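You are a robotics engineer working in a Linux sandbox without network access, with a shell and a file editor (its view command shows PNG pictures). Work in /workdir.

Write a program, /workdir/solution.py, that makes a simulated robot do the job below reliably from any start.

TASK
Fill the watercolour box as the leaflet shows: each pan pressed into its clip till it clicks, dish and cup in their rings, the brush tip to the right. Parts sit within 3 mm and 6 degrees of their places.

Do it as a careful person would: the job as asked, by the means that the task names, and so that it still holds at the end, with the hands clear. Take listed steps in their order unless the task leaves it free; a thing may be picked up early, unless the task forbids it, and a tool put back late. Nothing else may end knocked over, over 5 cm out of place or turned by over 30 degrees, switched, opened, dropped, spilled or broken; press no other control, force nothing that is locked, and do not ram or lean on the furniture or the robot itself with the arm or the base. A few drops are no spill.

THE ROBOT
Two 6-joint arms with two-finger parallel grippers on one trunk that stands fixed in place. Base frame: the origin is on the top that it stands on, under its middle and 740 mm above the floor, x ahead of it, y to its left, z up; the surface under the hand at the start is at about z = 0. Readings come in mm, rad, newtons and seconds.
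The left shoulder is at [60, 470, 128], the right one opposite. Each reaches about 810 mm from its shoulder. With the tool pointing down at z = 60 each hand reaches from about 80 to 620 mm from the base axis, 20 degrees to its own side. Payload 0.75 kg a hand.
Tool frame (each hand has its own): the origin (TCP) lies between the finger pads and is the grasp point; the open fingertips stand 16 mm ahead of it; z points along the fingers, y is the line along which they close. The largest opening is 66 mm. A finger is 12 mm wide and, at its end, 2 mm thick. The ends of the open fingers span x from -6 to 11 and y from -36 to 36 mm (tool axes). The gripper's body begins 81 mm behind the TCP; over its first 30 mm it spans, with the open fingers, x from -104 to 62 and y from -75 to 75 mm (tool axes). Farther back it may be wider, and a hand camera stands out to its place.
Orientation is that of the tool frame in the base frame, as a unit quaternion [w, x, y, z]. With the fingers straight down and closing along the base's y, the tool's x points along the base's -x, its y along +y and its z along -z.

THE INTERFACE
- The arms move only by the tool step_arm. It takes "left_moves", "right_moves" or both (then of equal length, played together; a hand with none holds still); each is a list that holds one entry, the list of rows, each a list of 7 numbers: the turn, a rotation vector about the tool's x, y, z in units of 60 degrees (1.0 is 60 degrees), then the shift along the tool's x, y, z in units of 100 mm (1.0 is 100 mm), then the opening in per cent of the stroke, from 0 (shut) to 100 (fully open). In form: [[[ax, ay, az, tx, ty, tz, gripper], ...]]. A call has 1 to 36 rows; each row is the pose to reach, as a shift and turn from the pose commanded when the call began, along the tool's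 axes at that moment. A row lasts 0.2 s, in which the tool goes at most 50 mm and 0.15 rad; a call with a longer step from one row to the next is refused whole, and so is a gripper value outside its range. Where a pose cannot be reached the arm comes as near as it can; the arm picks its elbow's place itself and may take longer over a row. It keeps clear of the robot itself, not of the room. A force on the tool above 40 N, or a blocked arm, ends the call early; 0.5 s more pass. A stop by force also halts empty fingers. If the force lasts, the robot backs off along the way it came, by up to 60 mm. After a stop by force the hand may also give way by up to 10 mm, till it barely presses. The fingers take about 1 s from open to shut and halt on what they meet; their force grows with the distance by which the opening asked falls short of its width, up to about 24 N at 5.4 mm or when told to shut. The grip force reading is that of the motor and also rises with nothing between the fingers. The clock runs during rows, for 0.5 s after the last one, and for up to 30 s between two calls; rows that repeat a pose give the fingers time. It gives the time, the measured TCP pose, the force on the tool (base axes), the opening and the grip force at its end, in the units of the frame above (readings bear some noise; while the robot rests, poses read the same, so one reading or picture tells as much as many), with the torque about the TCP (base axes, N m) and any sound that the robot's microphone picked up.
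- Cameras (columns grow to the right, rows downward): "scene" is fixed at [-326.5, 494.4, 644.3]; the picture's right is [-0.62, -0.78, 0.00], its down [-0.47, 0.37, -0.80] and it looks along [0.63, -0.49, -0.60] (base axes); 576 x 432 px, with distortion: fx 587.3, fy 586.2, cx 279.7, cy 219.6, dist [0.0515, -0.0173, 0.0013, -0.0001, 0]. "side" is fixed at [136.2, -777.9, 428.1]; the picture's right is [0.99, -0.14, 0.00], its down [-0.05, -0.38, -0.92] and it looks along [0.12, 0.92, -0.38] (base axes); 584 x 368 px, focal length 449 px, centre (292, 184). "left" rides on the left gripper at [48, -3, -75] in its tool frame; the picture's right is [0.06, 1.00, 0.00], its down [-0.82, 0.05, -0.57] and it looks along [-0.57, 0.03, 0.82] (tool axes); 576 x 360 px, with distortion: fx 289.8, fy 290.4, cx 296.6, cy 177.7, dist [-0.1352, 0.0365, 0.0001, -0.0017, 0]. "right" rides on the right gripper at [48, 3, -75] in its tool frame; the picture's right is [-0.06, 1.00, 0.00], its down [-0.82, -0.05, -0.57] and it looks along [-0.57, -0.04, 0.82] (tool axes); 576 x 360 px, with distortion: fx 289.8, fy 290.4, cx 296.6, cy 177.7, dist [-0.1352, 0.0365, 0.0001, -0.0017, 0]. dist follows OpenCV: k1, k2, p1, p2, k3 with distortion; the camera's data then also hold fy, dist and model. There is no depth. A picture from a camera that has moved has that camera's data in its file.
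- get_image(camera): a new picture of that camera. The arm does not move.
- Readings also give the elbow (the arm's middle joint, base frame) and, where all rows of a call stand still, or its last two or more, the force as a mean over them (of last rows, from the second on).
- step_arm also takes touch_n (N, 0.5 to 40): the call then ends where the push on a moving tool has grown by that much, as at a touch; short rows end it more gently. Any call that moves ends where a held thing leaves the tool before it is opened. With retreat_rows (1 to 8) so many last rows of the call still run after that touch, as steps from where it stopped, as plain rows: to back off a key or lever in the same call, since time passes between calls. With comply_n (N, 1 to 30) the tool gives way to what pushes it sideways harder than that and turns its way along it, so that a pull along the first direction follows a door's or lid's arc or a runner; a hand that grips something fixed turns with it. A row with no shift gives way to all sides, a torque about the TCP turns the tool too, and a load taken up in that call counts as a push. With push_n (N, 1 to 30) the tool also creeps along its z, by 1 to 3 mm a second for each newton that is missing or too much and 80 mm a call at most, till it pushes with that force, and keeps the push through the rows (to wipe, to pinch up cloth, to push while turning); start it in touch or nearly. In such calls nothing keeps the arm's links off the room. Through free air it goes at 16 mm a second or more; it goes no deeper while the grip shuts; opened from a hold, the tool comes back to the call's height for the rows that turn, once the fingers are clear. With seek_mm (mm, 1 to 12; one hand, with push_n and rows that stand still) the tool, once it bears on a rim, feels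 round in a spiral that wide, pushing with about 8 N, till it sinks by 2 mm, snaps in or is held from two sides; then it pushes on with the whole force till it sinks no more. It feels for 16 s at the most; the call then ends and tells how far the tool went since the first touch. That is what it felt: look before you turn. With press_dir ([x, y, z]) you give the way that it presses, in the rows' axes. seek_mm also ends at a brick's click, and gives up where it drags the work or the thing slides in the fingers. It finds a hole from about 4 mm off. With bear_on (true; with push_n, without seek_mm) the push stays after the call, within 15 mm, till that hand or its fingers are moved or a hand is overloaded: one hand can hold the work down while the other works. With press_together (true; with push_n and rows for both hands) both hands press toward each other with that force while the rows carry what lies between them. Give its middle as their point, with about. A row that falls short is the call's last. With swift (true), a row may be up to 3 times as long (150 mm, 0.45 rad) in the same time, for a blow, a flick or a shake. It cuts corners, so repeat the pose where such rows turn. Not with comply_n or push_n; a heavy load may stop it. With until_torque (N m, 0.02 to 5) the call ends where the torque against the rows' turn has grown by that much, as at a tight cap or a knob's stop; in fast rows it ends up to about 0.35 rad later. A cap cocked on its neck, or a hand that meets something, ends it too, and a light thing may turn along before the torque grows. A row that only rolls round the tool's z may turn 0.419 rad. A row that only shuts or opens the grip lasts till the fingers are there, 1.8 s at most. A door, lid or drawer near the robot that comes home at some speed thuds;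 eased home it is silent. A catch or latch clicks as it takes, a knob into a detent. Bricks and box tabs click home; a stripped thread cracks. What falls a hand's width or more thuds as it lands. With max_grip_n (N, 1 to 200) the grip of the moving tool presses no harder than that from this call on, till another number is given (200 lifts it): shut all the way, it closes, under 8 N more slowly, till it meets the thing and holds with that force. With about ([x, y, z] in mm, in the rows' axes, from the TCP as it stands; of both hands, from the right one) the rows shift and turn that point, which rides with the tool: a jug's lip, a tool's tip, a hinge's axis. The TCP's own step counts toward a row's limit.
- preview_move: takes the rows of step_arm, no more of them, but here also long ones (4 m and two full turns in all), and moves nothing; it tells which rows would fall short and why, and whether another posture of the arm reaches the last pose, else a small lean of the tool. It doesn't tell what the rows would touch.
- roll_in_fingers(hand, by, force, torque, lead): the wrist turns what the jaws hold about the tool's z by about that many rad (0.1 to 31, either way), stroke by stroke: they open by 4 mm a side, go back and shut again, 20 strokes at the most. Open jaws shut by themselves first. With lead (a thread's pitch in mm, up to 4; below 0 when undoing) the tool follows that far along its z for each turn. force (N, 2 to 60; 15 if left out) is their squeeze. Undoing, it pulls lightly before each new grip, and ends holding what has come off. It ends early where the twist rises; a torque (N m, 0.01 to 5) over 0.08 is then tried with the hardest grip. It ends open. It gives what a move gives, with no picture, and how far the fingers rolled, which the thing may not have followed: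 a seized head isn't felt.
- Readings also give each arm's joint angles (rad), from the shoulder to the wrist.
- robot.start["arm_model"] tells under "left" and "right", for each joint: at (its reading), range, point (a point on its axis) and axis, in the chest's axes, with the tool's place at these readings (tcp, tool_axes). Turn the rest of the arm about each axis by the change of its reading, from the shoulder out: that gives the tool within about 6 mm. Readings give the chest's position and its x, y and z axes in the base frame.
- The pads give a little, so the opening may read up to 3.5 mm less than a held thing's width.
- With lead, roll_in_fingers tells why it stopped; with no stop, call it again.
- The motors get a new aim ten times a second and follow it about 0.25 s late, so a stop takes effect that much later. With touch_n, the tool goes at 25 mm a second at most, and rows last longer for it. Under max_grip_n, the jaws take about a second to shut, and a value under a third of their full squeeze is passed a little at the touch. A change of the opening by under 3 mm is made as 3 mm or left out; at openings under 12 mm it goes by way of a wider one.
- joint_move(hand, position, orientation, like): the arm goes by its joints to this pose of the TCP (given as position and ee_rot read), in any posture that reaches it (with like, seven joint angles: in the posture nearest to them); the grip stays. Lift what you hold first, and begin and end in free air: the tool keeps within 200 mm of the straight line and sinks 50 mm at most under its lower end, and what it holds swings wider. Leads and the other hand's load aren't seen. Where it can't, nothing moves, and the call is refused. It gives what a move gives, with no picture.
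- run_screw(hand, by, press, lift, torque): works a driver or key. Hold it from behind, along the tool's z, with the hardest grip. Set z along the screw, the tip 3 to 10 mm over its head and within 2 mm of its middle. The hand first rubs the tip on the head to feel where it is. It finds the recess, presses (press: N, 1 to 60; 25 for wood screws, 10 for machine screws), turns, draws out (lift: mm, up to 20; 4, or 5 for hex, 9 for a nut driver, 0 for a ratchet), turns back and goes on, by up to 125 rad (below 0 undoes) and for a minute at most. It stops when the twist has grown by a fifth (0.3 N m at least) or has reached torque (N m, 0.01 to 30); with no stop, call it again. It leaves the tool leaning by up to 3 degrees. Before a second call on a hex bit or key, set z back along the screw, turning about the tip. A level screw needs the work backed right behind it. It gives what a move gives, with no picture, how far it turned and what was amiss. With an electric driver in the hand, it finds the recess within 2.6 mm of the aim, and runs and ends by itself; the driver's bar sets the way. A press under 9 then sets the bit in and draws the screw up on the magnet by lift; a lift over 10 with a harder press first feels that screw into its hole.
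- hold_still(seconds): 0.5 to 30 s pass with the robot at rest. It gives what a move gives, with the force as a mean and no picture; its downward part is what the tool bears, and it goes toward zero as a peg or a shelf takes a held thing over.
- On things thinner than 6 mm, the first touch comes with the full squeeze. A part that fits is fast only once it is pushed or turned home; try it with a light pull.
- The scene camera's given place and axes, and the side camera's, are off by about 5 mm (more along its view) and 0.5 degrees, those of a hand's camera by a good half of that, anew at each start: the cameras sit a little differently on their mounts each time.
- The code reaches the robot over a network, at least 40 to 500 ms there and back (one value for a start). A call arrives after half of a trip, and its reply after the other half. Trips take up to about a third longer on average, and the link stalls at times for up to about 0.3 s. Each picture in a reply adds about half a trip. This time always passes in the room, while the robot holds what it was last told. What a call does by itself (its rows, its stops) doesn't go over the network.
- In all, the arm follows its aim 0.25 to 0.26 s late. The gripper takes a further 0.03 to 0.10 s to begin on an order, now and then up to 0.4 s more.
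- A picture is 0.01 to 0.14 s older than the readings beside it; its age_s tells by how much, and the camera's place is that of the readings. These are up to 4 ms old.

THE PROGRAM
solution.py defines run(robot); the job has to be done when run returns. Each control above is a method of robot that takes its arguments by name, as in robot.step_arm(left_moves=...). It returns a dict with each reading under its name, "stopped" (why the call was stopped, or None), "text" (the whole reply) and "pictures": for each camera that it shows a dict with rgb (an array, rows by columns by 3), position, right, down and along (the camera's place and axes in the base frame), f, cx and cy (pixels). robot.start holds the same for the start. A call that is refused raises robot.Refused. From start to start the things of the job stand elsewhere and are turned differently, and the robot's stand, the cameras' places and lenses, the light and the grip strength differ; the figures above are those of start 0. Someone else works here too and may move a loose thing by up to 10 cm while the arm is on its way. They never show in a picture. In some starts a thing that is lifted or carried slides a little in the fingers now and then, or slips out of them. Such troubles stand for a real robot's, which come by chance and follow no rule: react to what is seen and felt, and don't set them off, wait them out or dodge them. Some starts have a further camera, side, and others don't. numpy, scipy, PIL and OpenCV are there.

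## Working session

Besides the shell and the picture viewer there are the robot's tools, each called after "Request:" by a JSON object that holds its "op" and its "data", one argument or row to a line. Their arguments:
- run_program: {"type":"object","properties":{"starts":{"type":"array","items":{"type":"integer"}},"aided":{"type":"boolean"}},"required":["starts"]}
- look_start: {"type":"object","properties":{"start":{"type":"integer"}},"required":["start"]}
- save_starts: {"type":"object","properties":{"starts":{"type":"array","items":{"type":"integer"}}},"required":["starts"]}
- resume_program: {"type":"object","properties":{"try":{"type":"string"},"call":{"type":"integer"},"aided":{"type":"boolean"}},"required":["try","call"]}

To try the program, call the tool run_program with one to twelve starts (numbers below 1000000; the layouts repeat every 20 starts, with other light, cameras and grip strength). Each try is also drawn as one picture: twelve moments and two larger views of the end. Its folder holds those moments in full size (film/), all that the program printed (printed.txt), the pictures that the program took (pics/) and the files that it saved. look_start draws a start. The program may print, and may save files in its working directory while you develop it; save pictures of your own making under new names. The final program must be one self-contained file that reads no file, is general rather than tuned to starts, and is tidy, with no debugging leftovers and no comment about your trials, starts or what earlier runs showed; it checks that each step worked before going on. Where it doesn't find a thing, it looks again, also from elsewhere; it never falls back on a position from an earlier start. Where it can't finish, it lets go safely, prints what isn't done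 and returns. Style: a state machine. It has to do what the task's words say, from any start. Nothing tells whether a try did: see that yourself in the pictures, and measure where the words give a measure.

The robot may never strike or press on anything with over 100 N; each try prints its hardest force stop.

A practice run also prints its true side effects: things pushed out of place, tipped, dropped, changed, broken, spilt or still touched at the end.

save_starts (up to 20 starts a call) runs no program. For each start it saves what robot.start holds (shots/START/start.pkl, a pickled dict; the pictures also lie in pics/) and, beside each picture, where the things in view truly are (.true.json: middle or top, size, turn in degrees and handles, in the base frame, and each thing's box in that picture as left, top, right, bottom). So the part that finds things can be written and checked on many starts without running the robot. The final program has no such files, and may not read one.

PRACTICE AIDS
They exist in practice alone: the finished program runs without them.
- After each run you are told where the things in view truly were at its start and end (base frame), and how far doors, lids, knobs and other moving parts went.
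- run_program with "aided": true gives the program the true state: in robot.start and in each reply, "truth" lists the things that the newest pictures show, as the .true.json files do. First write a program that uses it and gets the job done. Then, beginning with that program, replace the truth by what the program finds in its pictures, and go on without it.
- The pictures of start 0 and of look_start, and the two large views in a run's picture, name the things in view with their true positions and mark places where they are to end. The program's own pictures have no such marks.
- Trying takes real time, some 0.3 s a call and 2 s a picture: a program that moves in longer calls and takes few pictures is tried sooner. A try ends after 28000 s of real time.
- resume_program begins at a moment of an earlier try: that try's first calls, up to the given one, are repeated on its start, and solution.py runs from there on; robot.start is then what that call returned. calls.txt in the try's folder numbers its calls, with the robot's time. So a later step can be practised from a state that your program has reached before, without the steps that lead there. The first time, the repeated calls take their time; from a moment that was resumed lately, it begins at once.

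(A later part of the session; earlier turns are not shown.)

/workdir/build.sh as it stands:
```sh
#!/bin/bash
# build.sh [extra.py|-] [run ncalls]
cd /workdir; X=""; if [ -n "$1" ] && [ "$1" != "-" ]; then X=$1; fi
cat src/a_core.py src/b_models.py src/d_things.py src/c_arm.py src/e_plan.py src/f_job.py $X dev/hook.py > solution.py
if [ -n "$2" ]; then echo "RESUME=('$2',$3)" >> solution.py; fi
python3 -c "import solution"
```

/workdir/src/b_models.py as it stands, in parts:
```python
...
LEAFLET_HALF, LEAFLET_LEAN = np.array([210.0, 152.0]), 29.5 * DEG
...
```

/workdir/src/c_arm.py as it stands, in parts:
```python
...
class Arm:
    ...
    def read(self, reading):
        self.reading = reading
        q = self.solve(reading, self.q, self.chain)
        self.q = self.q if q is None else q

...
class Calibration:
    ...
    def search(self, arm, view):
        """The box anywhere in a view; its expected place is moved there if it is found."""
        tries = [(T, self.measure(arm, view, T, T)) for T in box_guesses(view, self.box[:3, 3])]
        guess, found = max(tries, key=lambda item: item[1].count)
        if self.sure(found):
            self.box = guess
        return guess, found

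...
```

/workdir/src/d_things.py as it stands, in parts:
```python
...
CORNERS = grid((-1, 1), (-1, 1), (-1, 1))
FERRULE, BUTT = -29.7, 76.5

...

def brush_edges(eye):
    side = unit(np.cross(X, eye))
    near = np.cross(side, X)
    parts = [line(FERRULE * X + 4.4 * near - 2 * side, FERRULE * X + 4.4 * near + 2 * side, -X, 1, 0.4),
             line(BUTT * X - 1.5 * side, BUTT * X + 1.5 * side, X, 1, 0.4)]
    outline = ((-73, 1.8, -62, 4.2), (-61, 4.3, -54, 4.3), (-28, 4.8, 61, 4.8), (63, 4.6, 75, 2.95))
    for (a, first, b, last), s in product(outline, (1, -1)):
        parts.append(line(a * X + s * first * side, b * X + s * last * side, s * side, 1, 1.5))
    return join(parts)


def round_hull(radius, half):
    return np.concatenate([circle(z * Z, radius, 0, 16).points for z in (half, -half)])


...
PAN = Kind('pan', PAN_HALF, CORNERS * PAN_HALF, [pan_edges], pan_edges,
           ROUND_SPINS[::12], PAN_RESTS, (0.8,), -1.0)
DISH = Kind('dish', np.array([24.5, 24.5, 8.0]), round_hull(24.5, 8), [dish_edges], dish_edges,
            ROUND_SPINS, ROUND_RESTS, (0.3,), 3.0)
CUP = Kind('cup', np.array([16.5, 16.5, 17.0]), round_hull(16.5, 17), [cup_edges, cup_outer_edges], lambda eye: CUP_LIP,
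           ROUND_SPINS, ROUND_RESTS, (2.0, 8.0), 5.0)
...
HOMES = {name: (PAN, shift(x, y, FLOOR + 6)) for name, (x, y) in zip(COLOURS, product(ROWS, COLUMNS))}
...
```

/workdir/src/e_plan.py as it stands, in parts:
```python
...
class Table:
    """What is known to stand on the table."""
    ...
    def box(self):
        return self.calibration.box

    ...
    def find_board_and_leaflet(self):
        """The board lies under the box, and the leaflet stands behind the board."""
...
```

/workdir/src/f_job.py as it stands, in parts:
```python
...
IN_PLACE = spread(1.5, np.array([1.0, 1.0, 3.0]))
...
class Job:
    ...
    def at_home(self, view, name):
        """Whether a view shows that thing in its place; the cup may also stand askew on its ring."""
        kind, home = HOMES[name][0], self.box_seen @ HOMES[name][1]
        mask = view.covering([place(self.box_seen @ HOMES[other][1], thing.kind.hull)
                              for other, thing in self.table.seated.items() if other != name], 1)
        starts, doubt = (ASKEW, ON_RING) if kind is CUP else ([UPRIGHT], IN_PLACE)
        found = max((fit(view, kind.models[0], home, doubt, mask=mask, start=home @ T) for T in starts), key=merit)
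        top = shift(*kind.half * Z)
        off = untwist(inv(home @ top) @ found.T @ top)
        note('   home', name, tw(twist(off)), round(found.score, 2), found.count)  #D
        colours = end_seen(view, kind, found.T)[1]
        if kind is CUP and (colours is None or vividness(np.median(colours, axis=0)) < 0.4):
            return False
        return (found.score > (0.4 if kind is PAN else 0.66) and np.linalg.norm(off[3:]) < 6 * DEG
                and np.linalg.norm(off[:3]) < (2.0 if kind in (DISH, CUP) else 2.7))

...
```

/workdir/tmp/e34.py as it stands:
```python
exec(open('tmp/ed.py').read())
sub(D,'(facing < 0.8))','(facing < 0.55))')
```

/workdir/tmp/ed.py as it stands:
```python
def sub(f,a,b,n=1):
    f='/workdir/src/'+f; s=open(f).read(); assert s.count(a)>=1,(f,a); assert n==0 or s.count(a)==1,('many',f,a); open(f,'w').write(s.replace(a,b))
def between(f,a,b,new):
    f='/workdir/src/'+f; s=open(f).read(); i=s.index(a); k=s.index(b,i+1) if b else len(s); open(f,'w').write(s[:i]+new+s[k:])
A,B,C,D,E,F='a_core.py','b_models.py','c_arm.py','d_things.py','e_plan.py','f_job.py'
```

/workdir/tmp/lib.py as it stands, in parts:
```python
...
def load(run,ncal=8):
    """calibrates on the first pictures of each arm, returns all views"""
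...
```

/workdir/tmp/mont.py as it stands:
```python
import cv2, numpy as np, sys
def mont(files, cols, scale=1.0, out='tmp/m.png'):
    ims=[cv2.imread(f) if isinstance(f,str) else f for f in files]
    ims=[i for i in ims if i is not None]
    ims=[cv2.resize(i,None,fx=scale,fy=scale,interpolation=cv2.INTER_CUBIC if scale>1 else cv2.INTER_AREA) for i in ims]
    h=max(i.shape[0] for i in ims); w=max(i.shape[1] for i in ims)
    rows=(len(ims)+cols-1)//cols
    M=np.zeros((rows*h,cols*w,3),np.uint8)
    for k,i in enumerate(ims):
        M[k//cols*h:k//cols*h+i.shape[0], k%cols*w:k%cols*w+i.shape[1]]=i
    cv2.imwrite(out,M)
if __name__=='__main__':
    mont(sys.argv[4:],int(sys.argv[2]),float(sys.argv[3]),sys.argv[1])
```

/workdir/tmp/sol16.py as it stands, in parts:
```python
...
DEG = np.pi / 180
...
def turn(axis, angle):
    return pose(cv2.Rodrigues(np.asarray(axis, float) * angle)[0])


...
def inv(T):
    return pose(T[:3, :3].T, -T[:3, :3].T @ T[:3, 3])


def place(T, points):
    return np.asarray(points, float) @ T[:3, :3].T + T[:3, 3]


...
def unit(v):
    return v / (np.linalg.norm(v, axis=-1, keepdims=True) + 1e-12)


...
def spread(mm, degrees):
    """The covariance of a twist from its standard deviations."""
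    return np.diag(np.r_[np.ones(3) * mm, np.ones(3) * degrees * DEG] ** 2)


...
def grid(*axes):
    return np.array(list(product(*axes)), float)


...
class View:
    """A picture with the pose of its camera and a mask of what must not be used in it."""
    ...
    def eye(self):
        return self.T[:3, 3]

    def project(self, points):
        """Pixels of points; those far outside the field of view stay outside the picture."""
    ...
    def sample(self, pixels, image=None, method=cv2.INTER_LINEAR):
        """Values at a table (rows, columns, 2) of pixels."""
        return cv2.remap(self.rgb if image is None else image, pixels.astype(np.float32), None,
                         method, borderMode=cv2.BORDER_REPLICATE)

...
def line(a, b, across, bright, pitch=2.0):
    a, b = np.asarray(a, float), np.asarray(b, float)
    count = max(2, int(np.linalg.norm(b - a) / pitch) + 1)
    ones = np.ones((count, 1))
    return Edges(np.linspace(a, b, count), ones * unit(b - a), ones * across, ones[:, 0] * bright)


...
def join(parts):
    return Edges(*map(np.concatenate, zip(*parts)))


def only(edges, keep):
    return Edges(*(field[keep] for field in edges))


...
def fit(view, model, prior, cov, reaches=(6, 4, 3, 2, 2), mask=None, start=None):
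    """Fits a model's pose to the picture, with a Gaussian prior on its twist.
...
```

Request:
{"op": "run_program", "data": {
  "starts": [44],
  "aided": true
}}

```text
start 44: the program ran to its end; ended at 72 s after 39 calls; force stops 0; side effects: none; picture: runs/020_start44/film.png
truly, at the start (base frame, mm): porcelain mixing dish middle [309.0, -170.0, 20.0], turned -110.0 degrees; copper water cup middle [218.0, -251.0, 29.0], turned 77.0 degrees; pocket brush middle [126.0, -246.0, 23.0], turned -90.0 degrees; paint pan middle [267.0, 195.0, 18.0], turned -137.0 degrees; paint pan middle [50.0, 266.0, 6.0], turned -164.0 degrees; paint pan middle [306.0, 102.0, 18.0], turned -23.0 degrees; paint pan middle [83.0, 174.0, 18.0], turned 160.0 degrees; paint pan middle [305.0, 347.0, 18.0], turned 136.0 degrees; paint pan middle [337.0, 218.0, 18.0], turned -43.0 degrees; paint pan middle [140.0, 330.0, 18.0], turned -122.0 degrees; paint pan middle [227.0, 271.0, 18.0], turned -81.0 degrees; paint pan middle [135.0, 211.0, 18.0], turned -92.0 degrees; paint pan middle [206.0, 175.0, 18.0], turned 22.0 degrees; watercolour ware board middle [220.0, 10.0, 12.0], turned -90.0 degrees; enamel paint box middle [195.0, 10.0, 20.0], turned -90.0 degrees; watercolour box leaflet middle [507.0, -68.0, 133.0], turned -89.0 degrees
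truly, at the end (base frame, mm): porcelain mixing dish middle [309.0, -170.0, 20.0], turned -110.0 degrees; copper water cup middle [218.0, -251.0, 29.0], turned 77.0 degrees; pocket brush middle [126.0, -246.0, 23.0], turned -90.0 degrees; paint pan middle [267.0, 195.0, 18.0], turned -137.0 degrees; paint pan middle [50.0, 266.0, 6.0], turned -164.0 degrees; paint pan middle [306.0, 102.0, 18.0], turned -23.0 degrees; paint pan middle [83.0, 174.0, 18.0], turned 160.0 degrees; paint pan middle [305.0, 347.0, 18.0], turned 136.0 degrees; paint pan middle [337.0, 218.0, 18.0], turned -43.0 degrees; paint pan middle [140.0, 330.0, 18.0], turned -122.0 degrees; paint pan middle [227.0, 271.0, 18.0], turned -81.0 degrees; paint pan middle [135.0, 211.0, 18.0], turned -92.0 degrees; paint pan middle [206.0, 175.0, 18.0], turned 22.0 degrees
```

```bash
cd /workdir && export OMP_NUM_THREADS=1 OPENBLAS_NUM_THREADS=1; grep leaf runs/020_start44/dbg.txt | cut -c1-200; cat > tmp/v17.py <<'EOF'
exec(open('tmp/lib.py').read())
C,arms,V,truth=load('020_start44'); tb=Table(C); tb.views=V[2:12]; tb.find_board_and_leaflet()
face=tb.leaflet@turn(Y,LEAFLET_LEAN); ims=[]
for v in V[-5:]:
    y0=-85 if len(ims)<3 else 20
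    P=grid([0],y0-np.arange(0,130,1/7),110-np.arange(0,110,1/7)).reshape(910,770,3).transpose(1,0,2)
    im=v.sample(v.project(place(face,P)),v.raw.astype(np.float32),cv2.INTER_CUBIC); ims.append(np.clip(im,0,255).astype(np.uint8)[...,::-1].copy())
cv2.imwrite('tmp/o.png',np.vstack([np.hstack(ims[:2]),np.hstack([ims[2],ims[3]])]))
for k,im in enumerate(ims): cv2.imwrite(f'tmp/leaf{k}.png',im)
EOF
python3 tmp/v17.py
```

```text
[28 t=48.9]    board [213.8   12.86   0.     0.     0.     0.5 ] leaflet [409.09 -65.37   0.     0.     0.     0.5 ] box [187.84  10.83   0.     0.     0.     0.43]
[30 t=61.5] leaf -150 55 135 30
[32 t=63.2] leaf -150 55 150 30
[34 t=64.8] leaf -140 60 128 30
[36 t=66.9] leaf -45 55 135 30
[38 t=68.5] leaf -45 55 150 30
```

View /workdir/tmp/o.png

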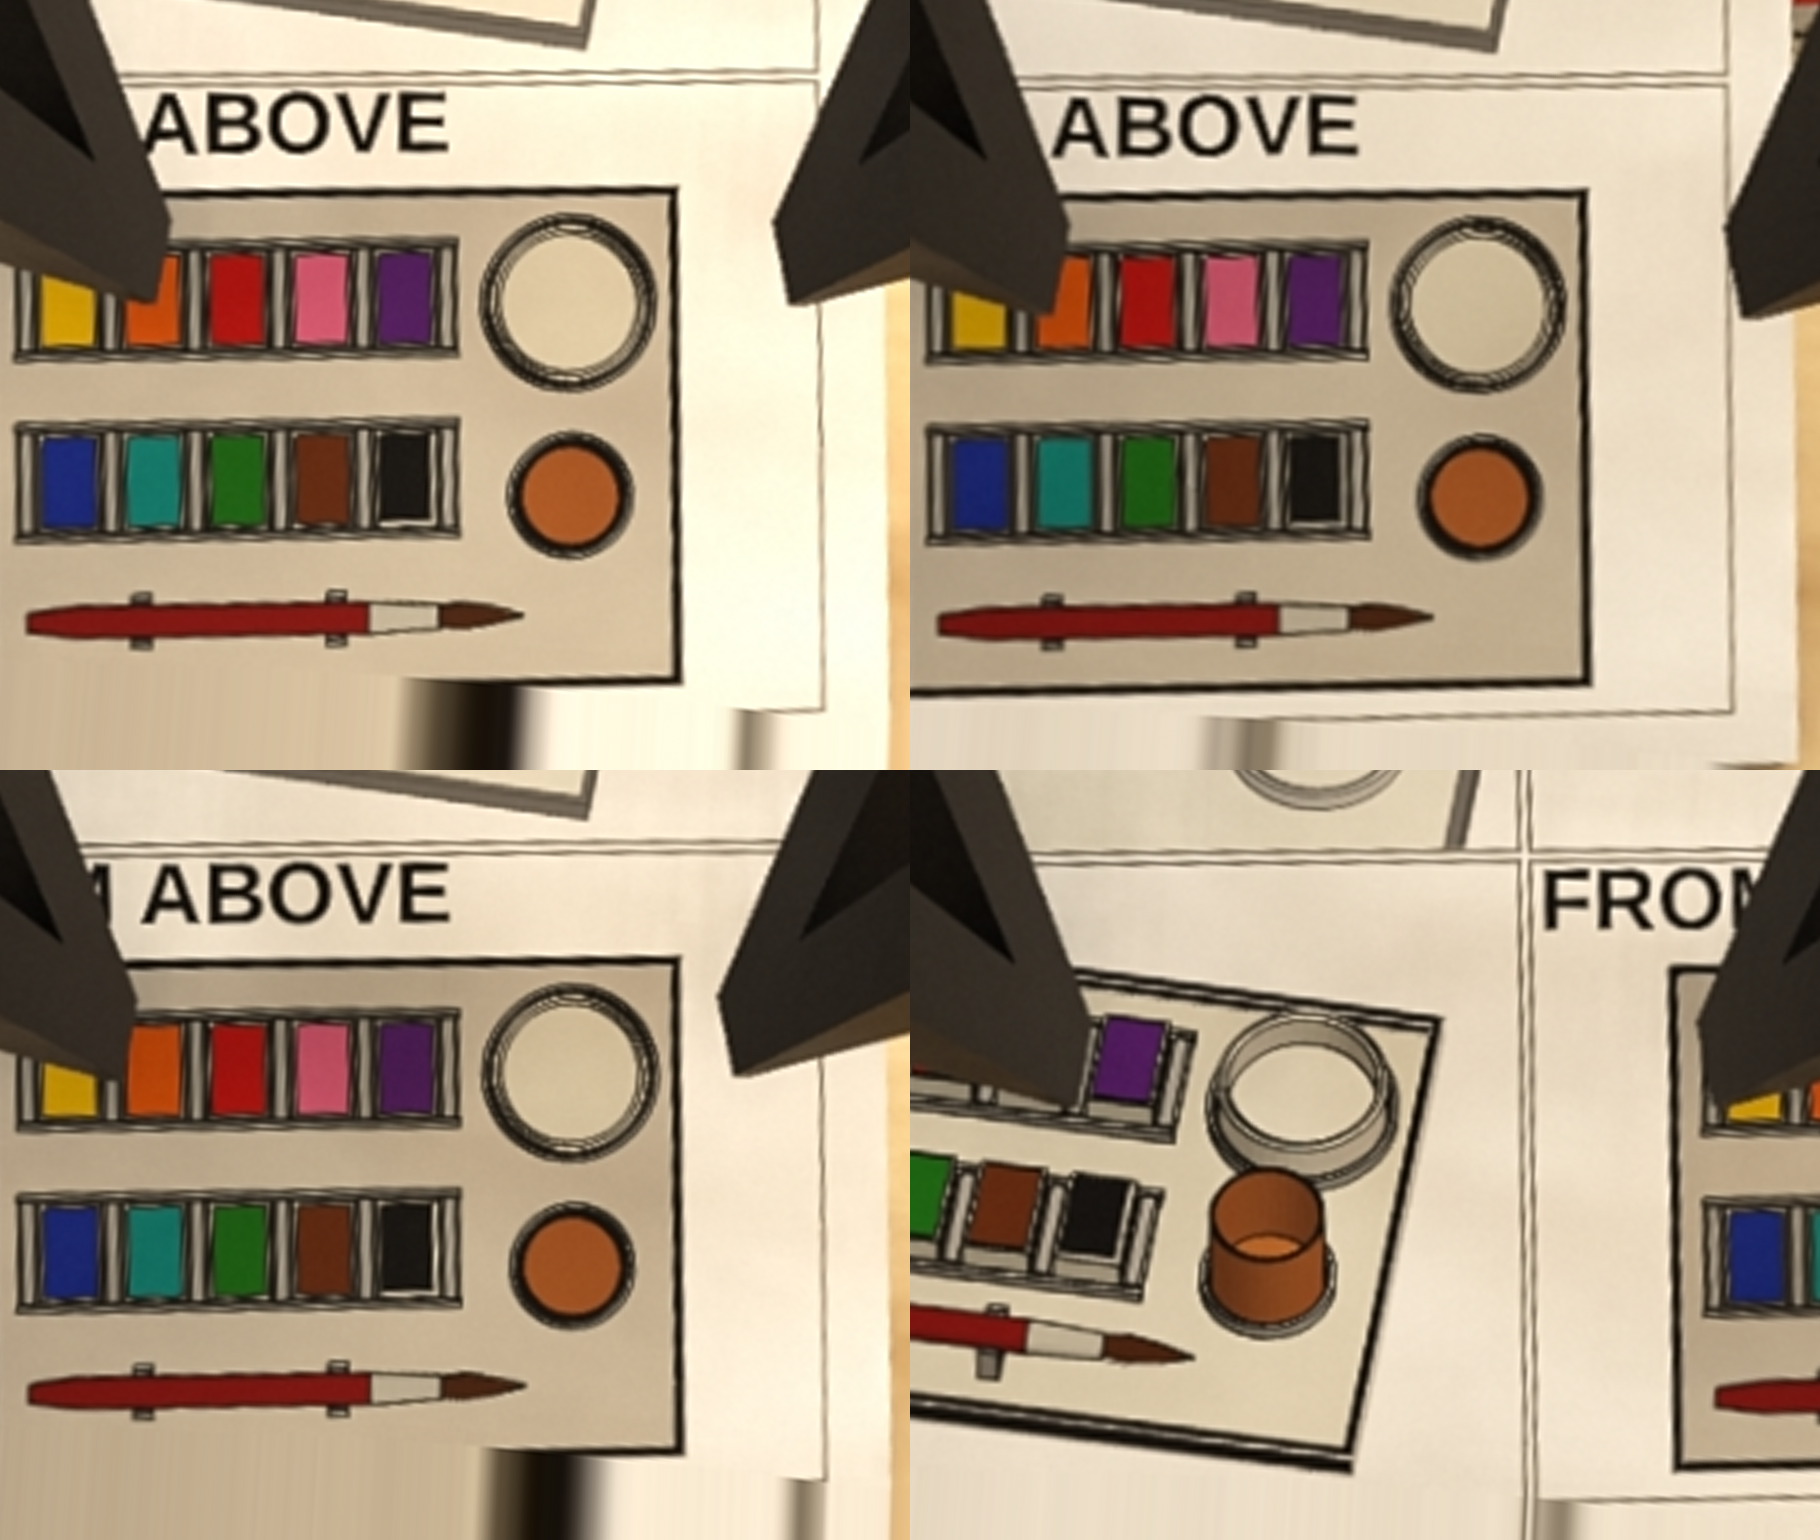

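```bash
cd /workdir && export OMP_NUM_THREADS=1 OPENBLAS_NUM_THREADS=1; cat > tmp/v18.py <<'EOF'
import pickle,glob,re,numpy as np,sys
np.set_printoptions(suppress=True,linewidth=200,precision=1)
for d in sorted(glob.glob('runs/'+sys.argv[1]+'*')):
    try: st,log=pickle.load(open(d+'/log.pkl','rb'))
    except Exception: continue
    last=None
    for i,(n,kw,r) in enumerate(log):
        if isinstance(r,dict) and r.get('truth'):
            b=[t for t in r['truth'] if 'brush' in t['name']]; x=[t for t in r['truth'] if 'paint box' in t['name']]
            if x: box=x[0]
            if b: last=b[0]
    a=np.radians(box['yaw']+90); v=np.array(last['centre'])-box['centre']
    rel=np.array([v[0]*np.cos(a)+v[1]*np.sin(a),-v[0]*np.sin(a)+v[1]*np.cos(a)])
    L=open(d+'/dbg.txt').read().split('\n'); k=max(i for i,l in enumerate(L) if '== carry brush' in l) if any('== carry brush' in l for l in L) else None
    if k is None: continue
    g=lambda key,j:[float(re.search(r'\[([^\[]*?)\]',l.split(key)[1])[1].split()[j]) for l in L[k:] if key in l]
    print(d[5:],'true %.1f %.1f'%(rel[0]+55.5,rel[1]-19),'| home',g('home brush',0),'| off',g(' off ',1),'down',g(' down ',1),'held',g(' held ',0))
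EOF
for p in 014 015 016 017 018 019; do python3 tmp/v18.py $p; done
```

```text
014_start15 true 0.1 -1.1 | home [0.52, -0.03, -0.59] | off [1.53, -0.47, -1.0] down [-0.11, 0.16, -0.12] held [0.71, 0.74, 0.62, 0.14, 0.39, -0.06]
015_start1 true 0.8 -0.0 | home [0.38, 1.37] | off [1.96] down [1.22] held [-0.62, -0.63]
015_start10 true 0.5 -1.0 | home [-0.19, -0.46] | off [0.21] down [0.05] held [-0.52, -0.55]
015_start13 true -0.8 -3.0 | home [-1.49, -0.35] | off [-1.71] down [-0.47] held [-0.91, -0.92]
015_start15 true -0.5 -1.0 | home [-0.53, -0.32, -0.25] | off [0.73] down [-0.55] held [0.48, 0.5]
015_start17 true -0.2 1.0 | home [1.83, 0.99] | off [1.25] down [-0.28] held [0.38, 0.22]
015_start18 true 0.8 -0.0 | home [-0.01, 1.08] | off [0.55] down [1.1] held [0.9, 0.91]
015_start2 true 0.8 -1.0 | home [-0.26, 0.48] | off [0.84] down [-0.27] held [0.44, 0.45]
015_start3 true 0.8 -0.0 | home [1.45, 1.89] | off [0.88] down [0.13] held [1.07, 1.08]
015_start5 true 0.5 -2.0 | home [-1.02, -0.97] | off [-0.48] down [-1.07] held [-0.33, -0.37]
015_start7 true 0.5 -1.0 | home [-1.2, -0.01] | off [-0.88] down [-0.47] held [1.13, 1.06]
015_start9 true -0.2 -0.0 | home [0.36, 1.02] | off [0.03] down [-0.11] held [2.04, 2.05]
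016_start11 true -8.0 -102.9 | home [] | off [] down [] held []
016_start12 true 0.8 1.0 | home [0.79, 1.32] | off [0.06] down [-1.52] held [-0.36, -0.38]
016_start16 true -0.2 -2.0 | home [-0.55, -0.27] | off [0.49] down [-1.11] held [-0.1, -0.01]
016_start19 true 0.5 1.0 | home [1.18, 2.06, 1.11] | off [0.59, 3.23] down [0.12, 0.5] held [-0.21, -0.26, -0.01, 0.02]
016_start28 true -0.5 -2.0 | home [-1.29, -0.65] | off [-0.01] down [-0.65] held [-2.06, -2.08]
017_start12 true 0.5 -3.0 | home [-0.71, -1.53] | off [] down [] held [0.21]
017_start27 true 0.5 -1.0 | home [-0.57, 0.17] | off [1.05] down [0.63] held [-0.89, -0.2]
017_start35 true 0.5 -2.0 | home [-0.51, -0.34] | off [-0.26] down [-0.7] held [-0.61, -0.61]
017_start38 true 0.5 1.0 | home [1.19, 1.79] | off [1.26] down [0.13] held [-0.17, -0.17]
017_start44 true -7.5 -1.0 | home [0.39, 0.9, -0.14, -1.22, 1.37, 1.08, 0.53] | off [] down [] held [0.37]
017_start51 true 0.5 -2.0 | home [-0.93, -0.53] | off [] down [] held [-0.14]
017_start66 true -0.5 0.0 | home [0.71, 1.16] | off [-0.03] down [0.86] held [-0.32, -0.39]
017_start73 true 1.2 -1.9 | home [-1.35, -0.87] | off [-1.42] down [-0.73] held [0.01, 0.03]
018_start12 true 0.5 -2.0 | home [0.01, -0.04, 0.09] | off [] down [] held [-0.98]
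018_start27 true 0.5 -1.0 | home [0.28, 0.71, 0.44] | off [0.57] down [0.19] held [-1.26, -1.33]
018_start35 true 0.5 -1.0 | home [-0.07, 0.22, -0.22] | off [] down [] held [-1.22]
018_start38 true 1.5 1.0 | home [1.7, 2.34, 1.77] | off [1.52] down [-0.2] held [0.71, 0.7]
018_start44 true 0.5 -3.0 | home [-1.53, -1.2, -1.48] | off [] down [] held [-0.55]
018_start51 true 0.5 0.0 | home [1.01, 1.4, 0.97] | off [] down [] held [0.09]
018_start66 true 0.5 -3.0 | home [-1.21, -1.2, -1.57] | off [-0.71] down [-0.05] held [-0.29, -0.27]
018_start73 true 0.5 -1.0 | home [0.41, 1.03, 0.74] | off [-0.89] down [0.25] held [0.34, 0.34]
019_start21 true 0.2 -1.0 | home [0.92, 1.39, 0.61] | off [1.72] down [0.06] held [-0.98, -1.0]
019_start27 true 0.8 -3.0 | home [-1.55, -1.49, -1.59] | off [-1.09, -2.29] down [0.52, -0.44] held [0.61, 0.57, 0.51]
019_start47 true 0.5 -3.0 | home [-1.18, -0.69, -0.79] | off [] down [] held [-0.1]
019_start50 true 1.5 0.0 | home [0.45, 1.2, 0.68] | off [0.02] down [1.0] held [-0.62, -0.65]
019_start66 true 0.2 -1.0 | home [0.65, 0.7, 0.38] | off [0.01] down [0.65] held [-0.87, -0.85]
019_start73 true 0.5 -2.0 | home [-0.19, 0.22, -0.06] | off [0.67] down [-0.24] held [-1.98, -1.98]Traceback (most recent call last):
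  File "/workdir/tmp/v18.py", line 17, in <module>
    print(d[5:],'true %.1f %.1f'%(rel[0]+55.5,rel[1]-19),'| home',g('home brush',0),'| off',g(' off ',1),'down',g(' down ',1),'held',g(' held ',0))
                                                                                                                                     ~^^^^^^^^^^^^
  File "/workdir/tmp/v18.py", line 16, in <lambda>
    g=lambda key,j:[float(re.search(r'\[([^\[]*?)\]',l.split(key)[1])[1].split()[j]) for l in L[k:] if key in l]
                          ~~~~~~~~~~~~~~~~~~~~~~~~~~~~~~~~~~~~~~~~~~~^^^
TypeError: 'NoneType' object is not subscriptable
```

```bash
cd /workdir && export OMP_NUM_THREADS=1 OPENBLAS_NUM_THREADS=1; cat > tmp/v19.py <<'EOF'
exec(open('tmp/lib.py').read())
S=pickle.load(open('tmp/homes17.pkl','rb'))+[s for s in pickle.load(open('tmp/homes.pkl','rb')) if s[0]>'015']
TR={'015_start1':0,'015_start10':-1,'015_start13':-3,'015_start15':-1,'015_start17':1,'015_start18':0,'015_start2':-1,'015_start3':0,'015_start5':-2,'015_start7':-1,'015_start9':0,'016_start12':1,'016_start16':-2,'016_start19':1,'016_start28':-2,'017_start12':-3,'017_start27':-1,'017_start35':-2,'017_start38':1,'017_start51':-2,'017_start66':0,'017_start73':-1.9}
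def part(k):
    def m(eye):
        e=brush_edges(eye); x=e.points[:,0]; body=(x>-28.1)&(x<61.5)&(abs(e.along[:,0])>0.9)
        sel={'ferrule':(abs(x-FERRULE)<0.01),'butt':x>76,'buttaper':(x>62)&(x<76),'tip':x<-61.5,'all':x<100}[k]
        return only(e,body|sel)
    return m
R=[]
for run,c,state,d,box,names,tr in S:
    if 'brush' not in names or run not in TR: continue
    v=View.__new__(View); v.__dict__=d; H=box@HOMES['brush'][1]
    f=fit(v,brush_edges,H,IN_PLACE)
    if f.score<0.8: continue
    row=[]
    for k in('all','ferrule','butt','buttaper','tip'):
        g=fit(v,part(k),H,spread(np.array([5,1.5,0.5]),np.array([1,0.5,3])),start=f.T)
        row.append((inv(H)@g.T)[0,3]-TR[run] if g.cov[0,0]<1.5 else np.nan)
    R.append(row)
R=np.array(R); print(len(R),np.sum(~np.isnan(R),0),np.nanmedian(R,0),np.nanmean(R,0),np.nanstd(R,0))
EOF
python3 tmp/v19.py
```

```text
58 [54 52 28 17 29] [1.18 1.15 1.92 1.02 1.59] [1.26 1.07 2.81 1.32 1.39] [1.25 1.08 2.16 1.1  1.2 ]
```

```bash
cd /workdir && export OMP_NUM_THREADS=1 OPENBLAS_NUM_THREADS=1; cat > tmp/e35.py <<'EOF'
exec(open('tmp/ed.py').read())
sub(D,'FERRULE, BUTT = -29.7, 76.5','FERRULE, BUTT = -28.5, 76.5')
between(D,'def brush_edges(eye):','def round_hull','''def brush_edges(eye):
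    side = unit(np.cross(X, eye))
    near = np.cross(side, X)
    ferrule, butt = FERRULE * X + 4.4 * near, BUTT * X + 2.7 * np.sign(BUTT - eye[0]) * near
    parts = [line(ferrule - 2 * side, ferrule + 2 * side, -X, 1, 0.4),
             line(butt - 1.5 * side, butt + 1.5 * side, X, 1, 0.4)]
    outline = ((-71.5, 1.8, -60.5, 4.2), (-59.5, 4.3, -53, 4.3), (-27, 4.8, 62, 4.8), (64, 4.6, 75.5, 3.0))
    for (a, first, b, last), s in product(outline, (1, -1)):
        parts.append(line(a * X + s * first * side, b * X + s * last * side, s * side, 1, 1.5))
    return join(parts)


''')
EOF
python3 tmp/e35.py; sed -i 's/(x>-28.1)&(x<61.5)/(x>-27.1)\&(x<62.5)/; s/(x>62)&(x<76)/(x>63)\&(x<76)/; s/x<-61.5/x<-60/' tmp/v19.py; cat >> tmp/v19.py <<'EOF'
print(np.round(R[:,0],1))
EOF
python3 tmp/v19.py
```

```text
56 [53 51 29 16 27] [ 0.03 -0.03  0.83  0.28  0.12] [0.23 0.1  1.83 0.88 0.17] [1.31 1.23 2.51 1.96 0.91]
[ 0.   nan  0.1 -0.7  0.6  nan -0.1  0.4  1.1  0.5  0.4 -1.1 -0.   nan -0.3 -0.3  0.9  0.9  0.4 -0.6  0.4 -0.1 -0.7  0.3  0.2  3.6  0.3 -0.7 -3.3  0.7  0.4 -1.  -0.7 -0.7 -0.5 -1.1  2.4 -0.2  6.3
  1.7  1.4 -0.1 -0.1 -1.1 -0.2  1.7  0.4  0.8 -0.2 -0.2 -0.2  1.   0.4 -0.7  0.6 -0.8]
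```

```bash
cd /workdir && export OMP_NUM_THREADS=1 OPENBLAS_NUM_THREADS=1; cat > tmp/e36.py <<'EOF'
exec(open('tmp/ed.py').read())
sub(F,'''        return (found.score > (0.4 if kind is PAN else 0.66) and np.linalg.norm(off[3:]) < 6 * DEG
                and np.linalg.norm(off[:3]) < (2.0 if kind in (DISH, CUP) else 2.7))''','''        least, leeway = (0.4, 2.5) if kind is PAN else (0.62, 2.0)
        return (found.score > least and np.linalg.norm(off[:3] * [1, 1, 0.7]) < leeway
                and np.linalg.norm(off[3:]) < 6 * DEG)''')
EOF
grep -h "home dish" runs/018*/dbg.txt runs/019*/dbg.txt | sed -E 's/.*home dish//; s/ +/ /g' | awk '{print $(NF-1)}' | sort -n | tr '\n' ' '; echo; grep -h "home dish" runs/018*/dbg.txt runs/019*/dbg.txt | sed -E 's/.*home dish//; s/ +/ /g' | awk '$(NF-1)<0.7' | head -40; python3 tmp/v12.py dish | awk '$4!="0"' | head -20
```

```text
0.23 0.28 0.28 0.3 0.31 0.37 0.42 0.44 0.45 0.47 0.52 0.54 0.56 0.56 0.56 0.57 0.57 0.59 0.61 0.63 0.67 0.68 0.69 0.69 0.69 0.69 0.7 0.71 0.72 0.72 0.73 0.73 0.73 0.73 0.74 0.74 0.74 0.74 0.74 0.74 0.74 0.74 0.74 0.74 0.75 0.75 0.77 0.77 0.78 0.78 0.78 0.79 0.79 0.79 0.8 0.8 0.81 0.81 0.81 0.82 0.83 0.84 0.84 0.84 0.84 0.84 0.85 0.85 0.88 0.9 0.9 
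 [-2.97 -0.64 1.24 -0.82 2.47 -0.03] 0.59 105
 [ 0.36 1.41 0.32 0.01 -0.07 -0. ] 0.31 56
 [-4.15 0.45 1.67 0.06 2.01 -0.01] 0.56 99
 [ 0.54 0.36 1.49 0.23 -0.05 -0.01] 0.23 41
 [-0.01 0.25 0.07 -0.26 -0.04 -0. ] 0.69 122
 [-2.95 0.56 1.69 -0.06 3.25 -0.02] 0.63 113
 [ 0.54 0.61 1.59 0.22 0.04 -0.01] 0.28 49
 [ 1.23 2.28 2.11 0.36 -1.15 0.05] 0.44 78
 [ 0.65 2.9 2.35 2.81 -1.28 0. ] 0.56 100
 [-2.2 2.54 2.68 1.2 0.57 0.06] 0.37 66
 [-3.04 2.03 1.34 0.25 0.24 0.01] 0.42 75
 [-0.55 -0.6 -0.09 0.2 0.07 0. ] 0.68 121
 [ 0.19 -2.89 1.44 -2.96 -0.11 0.05] 0.67 120
 [-1.36 -2.99 1.08 -2.2 0.46 -0.04] 0.54 96
 [-1.01 -0.86 3.09 0.3 0.07 -0.01] 0.3 54
 [ 2.74 -0.64 1.12 -0.23 -1.79 0.01] 0.56 99
 [-3.53 0.05 1.42 -0.76 3.44 0. ] 0.61 109
 [ 0.41 0.95 0.23 0.34 -0.23 -0. ] 0.28 49
 [ 3.3 -1.45 -0.91 -1.58 -1.11 0.01] 0.47 83
 [ 1.34 -2.9 -0.22 -0.26 -0.86 0.03] 0.52 93
 [-2.18 0.89 3.16 0.99 2.37 0.01] 0.69 122
 [ 0.03 0.13 -0.47 0.45 0.22 0. ] 0.69 123
 [-2.75 1.72 2.37 1.52 2.93 -0.03] 0.69 123
 [-3.01 1.09 3.34 1.35 2.25 0.07] 0.57 101
 [-0.29 -2.95 1.14 -2.84 0.39 -0.01] 0.57 101
 [-2.18 -2.94 0.51 -1.79 0.56 -0.01] 0.45 80
712    73 che  8 view  4  | top  5.0 z 3.7 tilt  8.2  0.87 139
712    76 che  8 view 26  | top  4.0 z 2.8 tilt  8.2  0.98 174
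712    78 che  8 view 27  | top  4.2 z 0.2 tilt  6.0  0.57 102
727    74 che  9 view  5  | top  0.7 z-0.5 tilt  2.9  0.32  51
727    77 che  9 view 26  | top  4.8 z 2.9 tilt  8.7  0.98 175
727    79 che  9 view 26  | top  3.2 z-1.8 tilt 19.2  0.42  75
735    72 che  9 view  6  | top  5.1 z 3.7 tilt  8.3  0.97 173
735    74 che  9 view 25  | top  4.5 z 3.0 tilt  8.4  0.95 169
735    76 che  9 view 26  | top  2.1 z-0.4 tilt 16.9  0.48  86
738    70 che  7 view  3  | top  2.5 z 2.0 tilt 14.8  0.73 117
738    72 che  7 view 25  | top  3.6 z 2.9 tilt  7.8  1.00 178
738    74 che  7 view 26  | top  3.2 z 2.8 tilt  7.1  0.90 161
738    94 che  1 view  7  | top  1.9 z 1.6 tilt  4.4  0.93 165
751    76 che  9 view  8  | top  5.2 z 3.9 tilt  7.8  0.96 170
751    78 che  9 view 26  | top  3.4 z 2.5 tilt  9.6  0.28  50
751    80 che  9 view 26  | top  4.1 z 1.5 tilt  6.2  0.54  96
766    79 che  8 view  7  | top  5.0 z 4.2 tilt  7.1  0.98 174
766    81 che  8 view 26  | top  3.5 z 2.7 tilt  7.3  0.94 167
766    83 che  8 view 26  | top  3.9 z 3.0 tilt  7.9  0.94 168
773    74 che  8 view  5  | top  5.5 z 4.4 tilt 10.1  0.96 170
```

```bash
cd /workdir && python3 tmp/e36.py; ./build.sh; ls runs | sed 's/.*start//' | sort -n | uniq | tr '\n' ' '
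```

```text
0 1 2 3 4 5 6 7 8 9 10 11 12 13 14 15 16 17 18 19 21 27 28 35 38 44 47 50 51 66 73 
```

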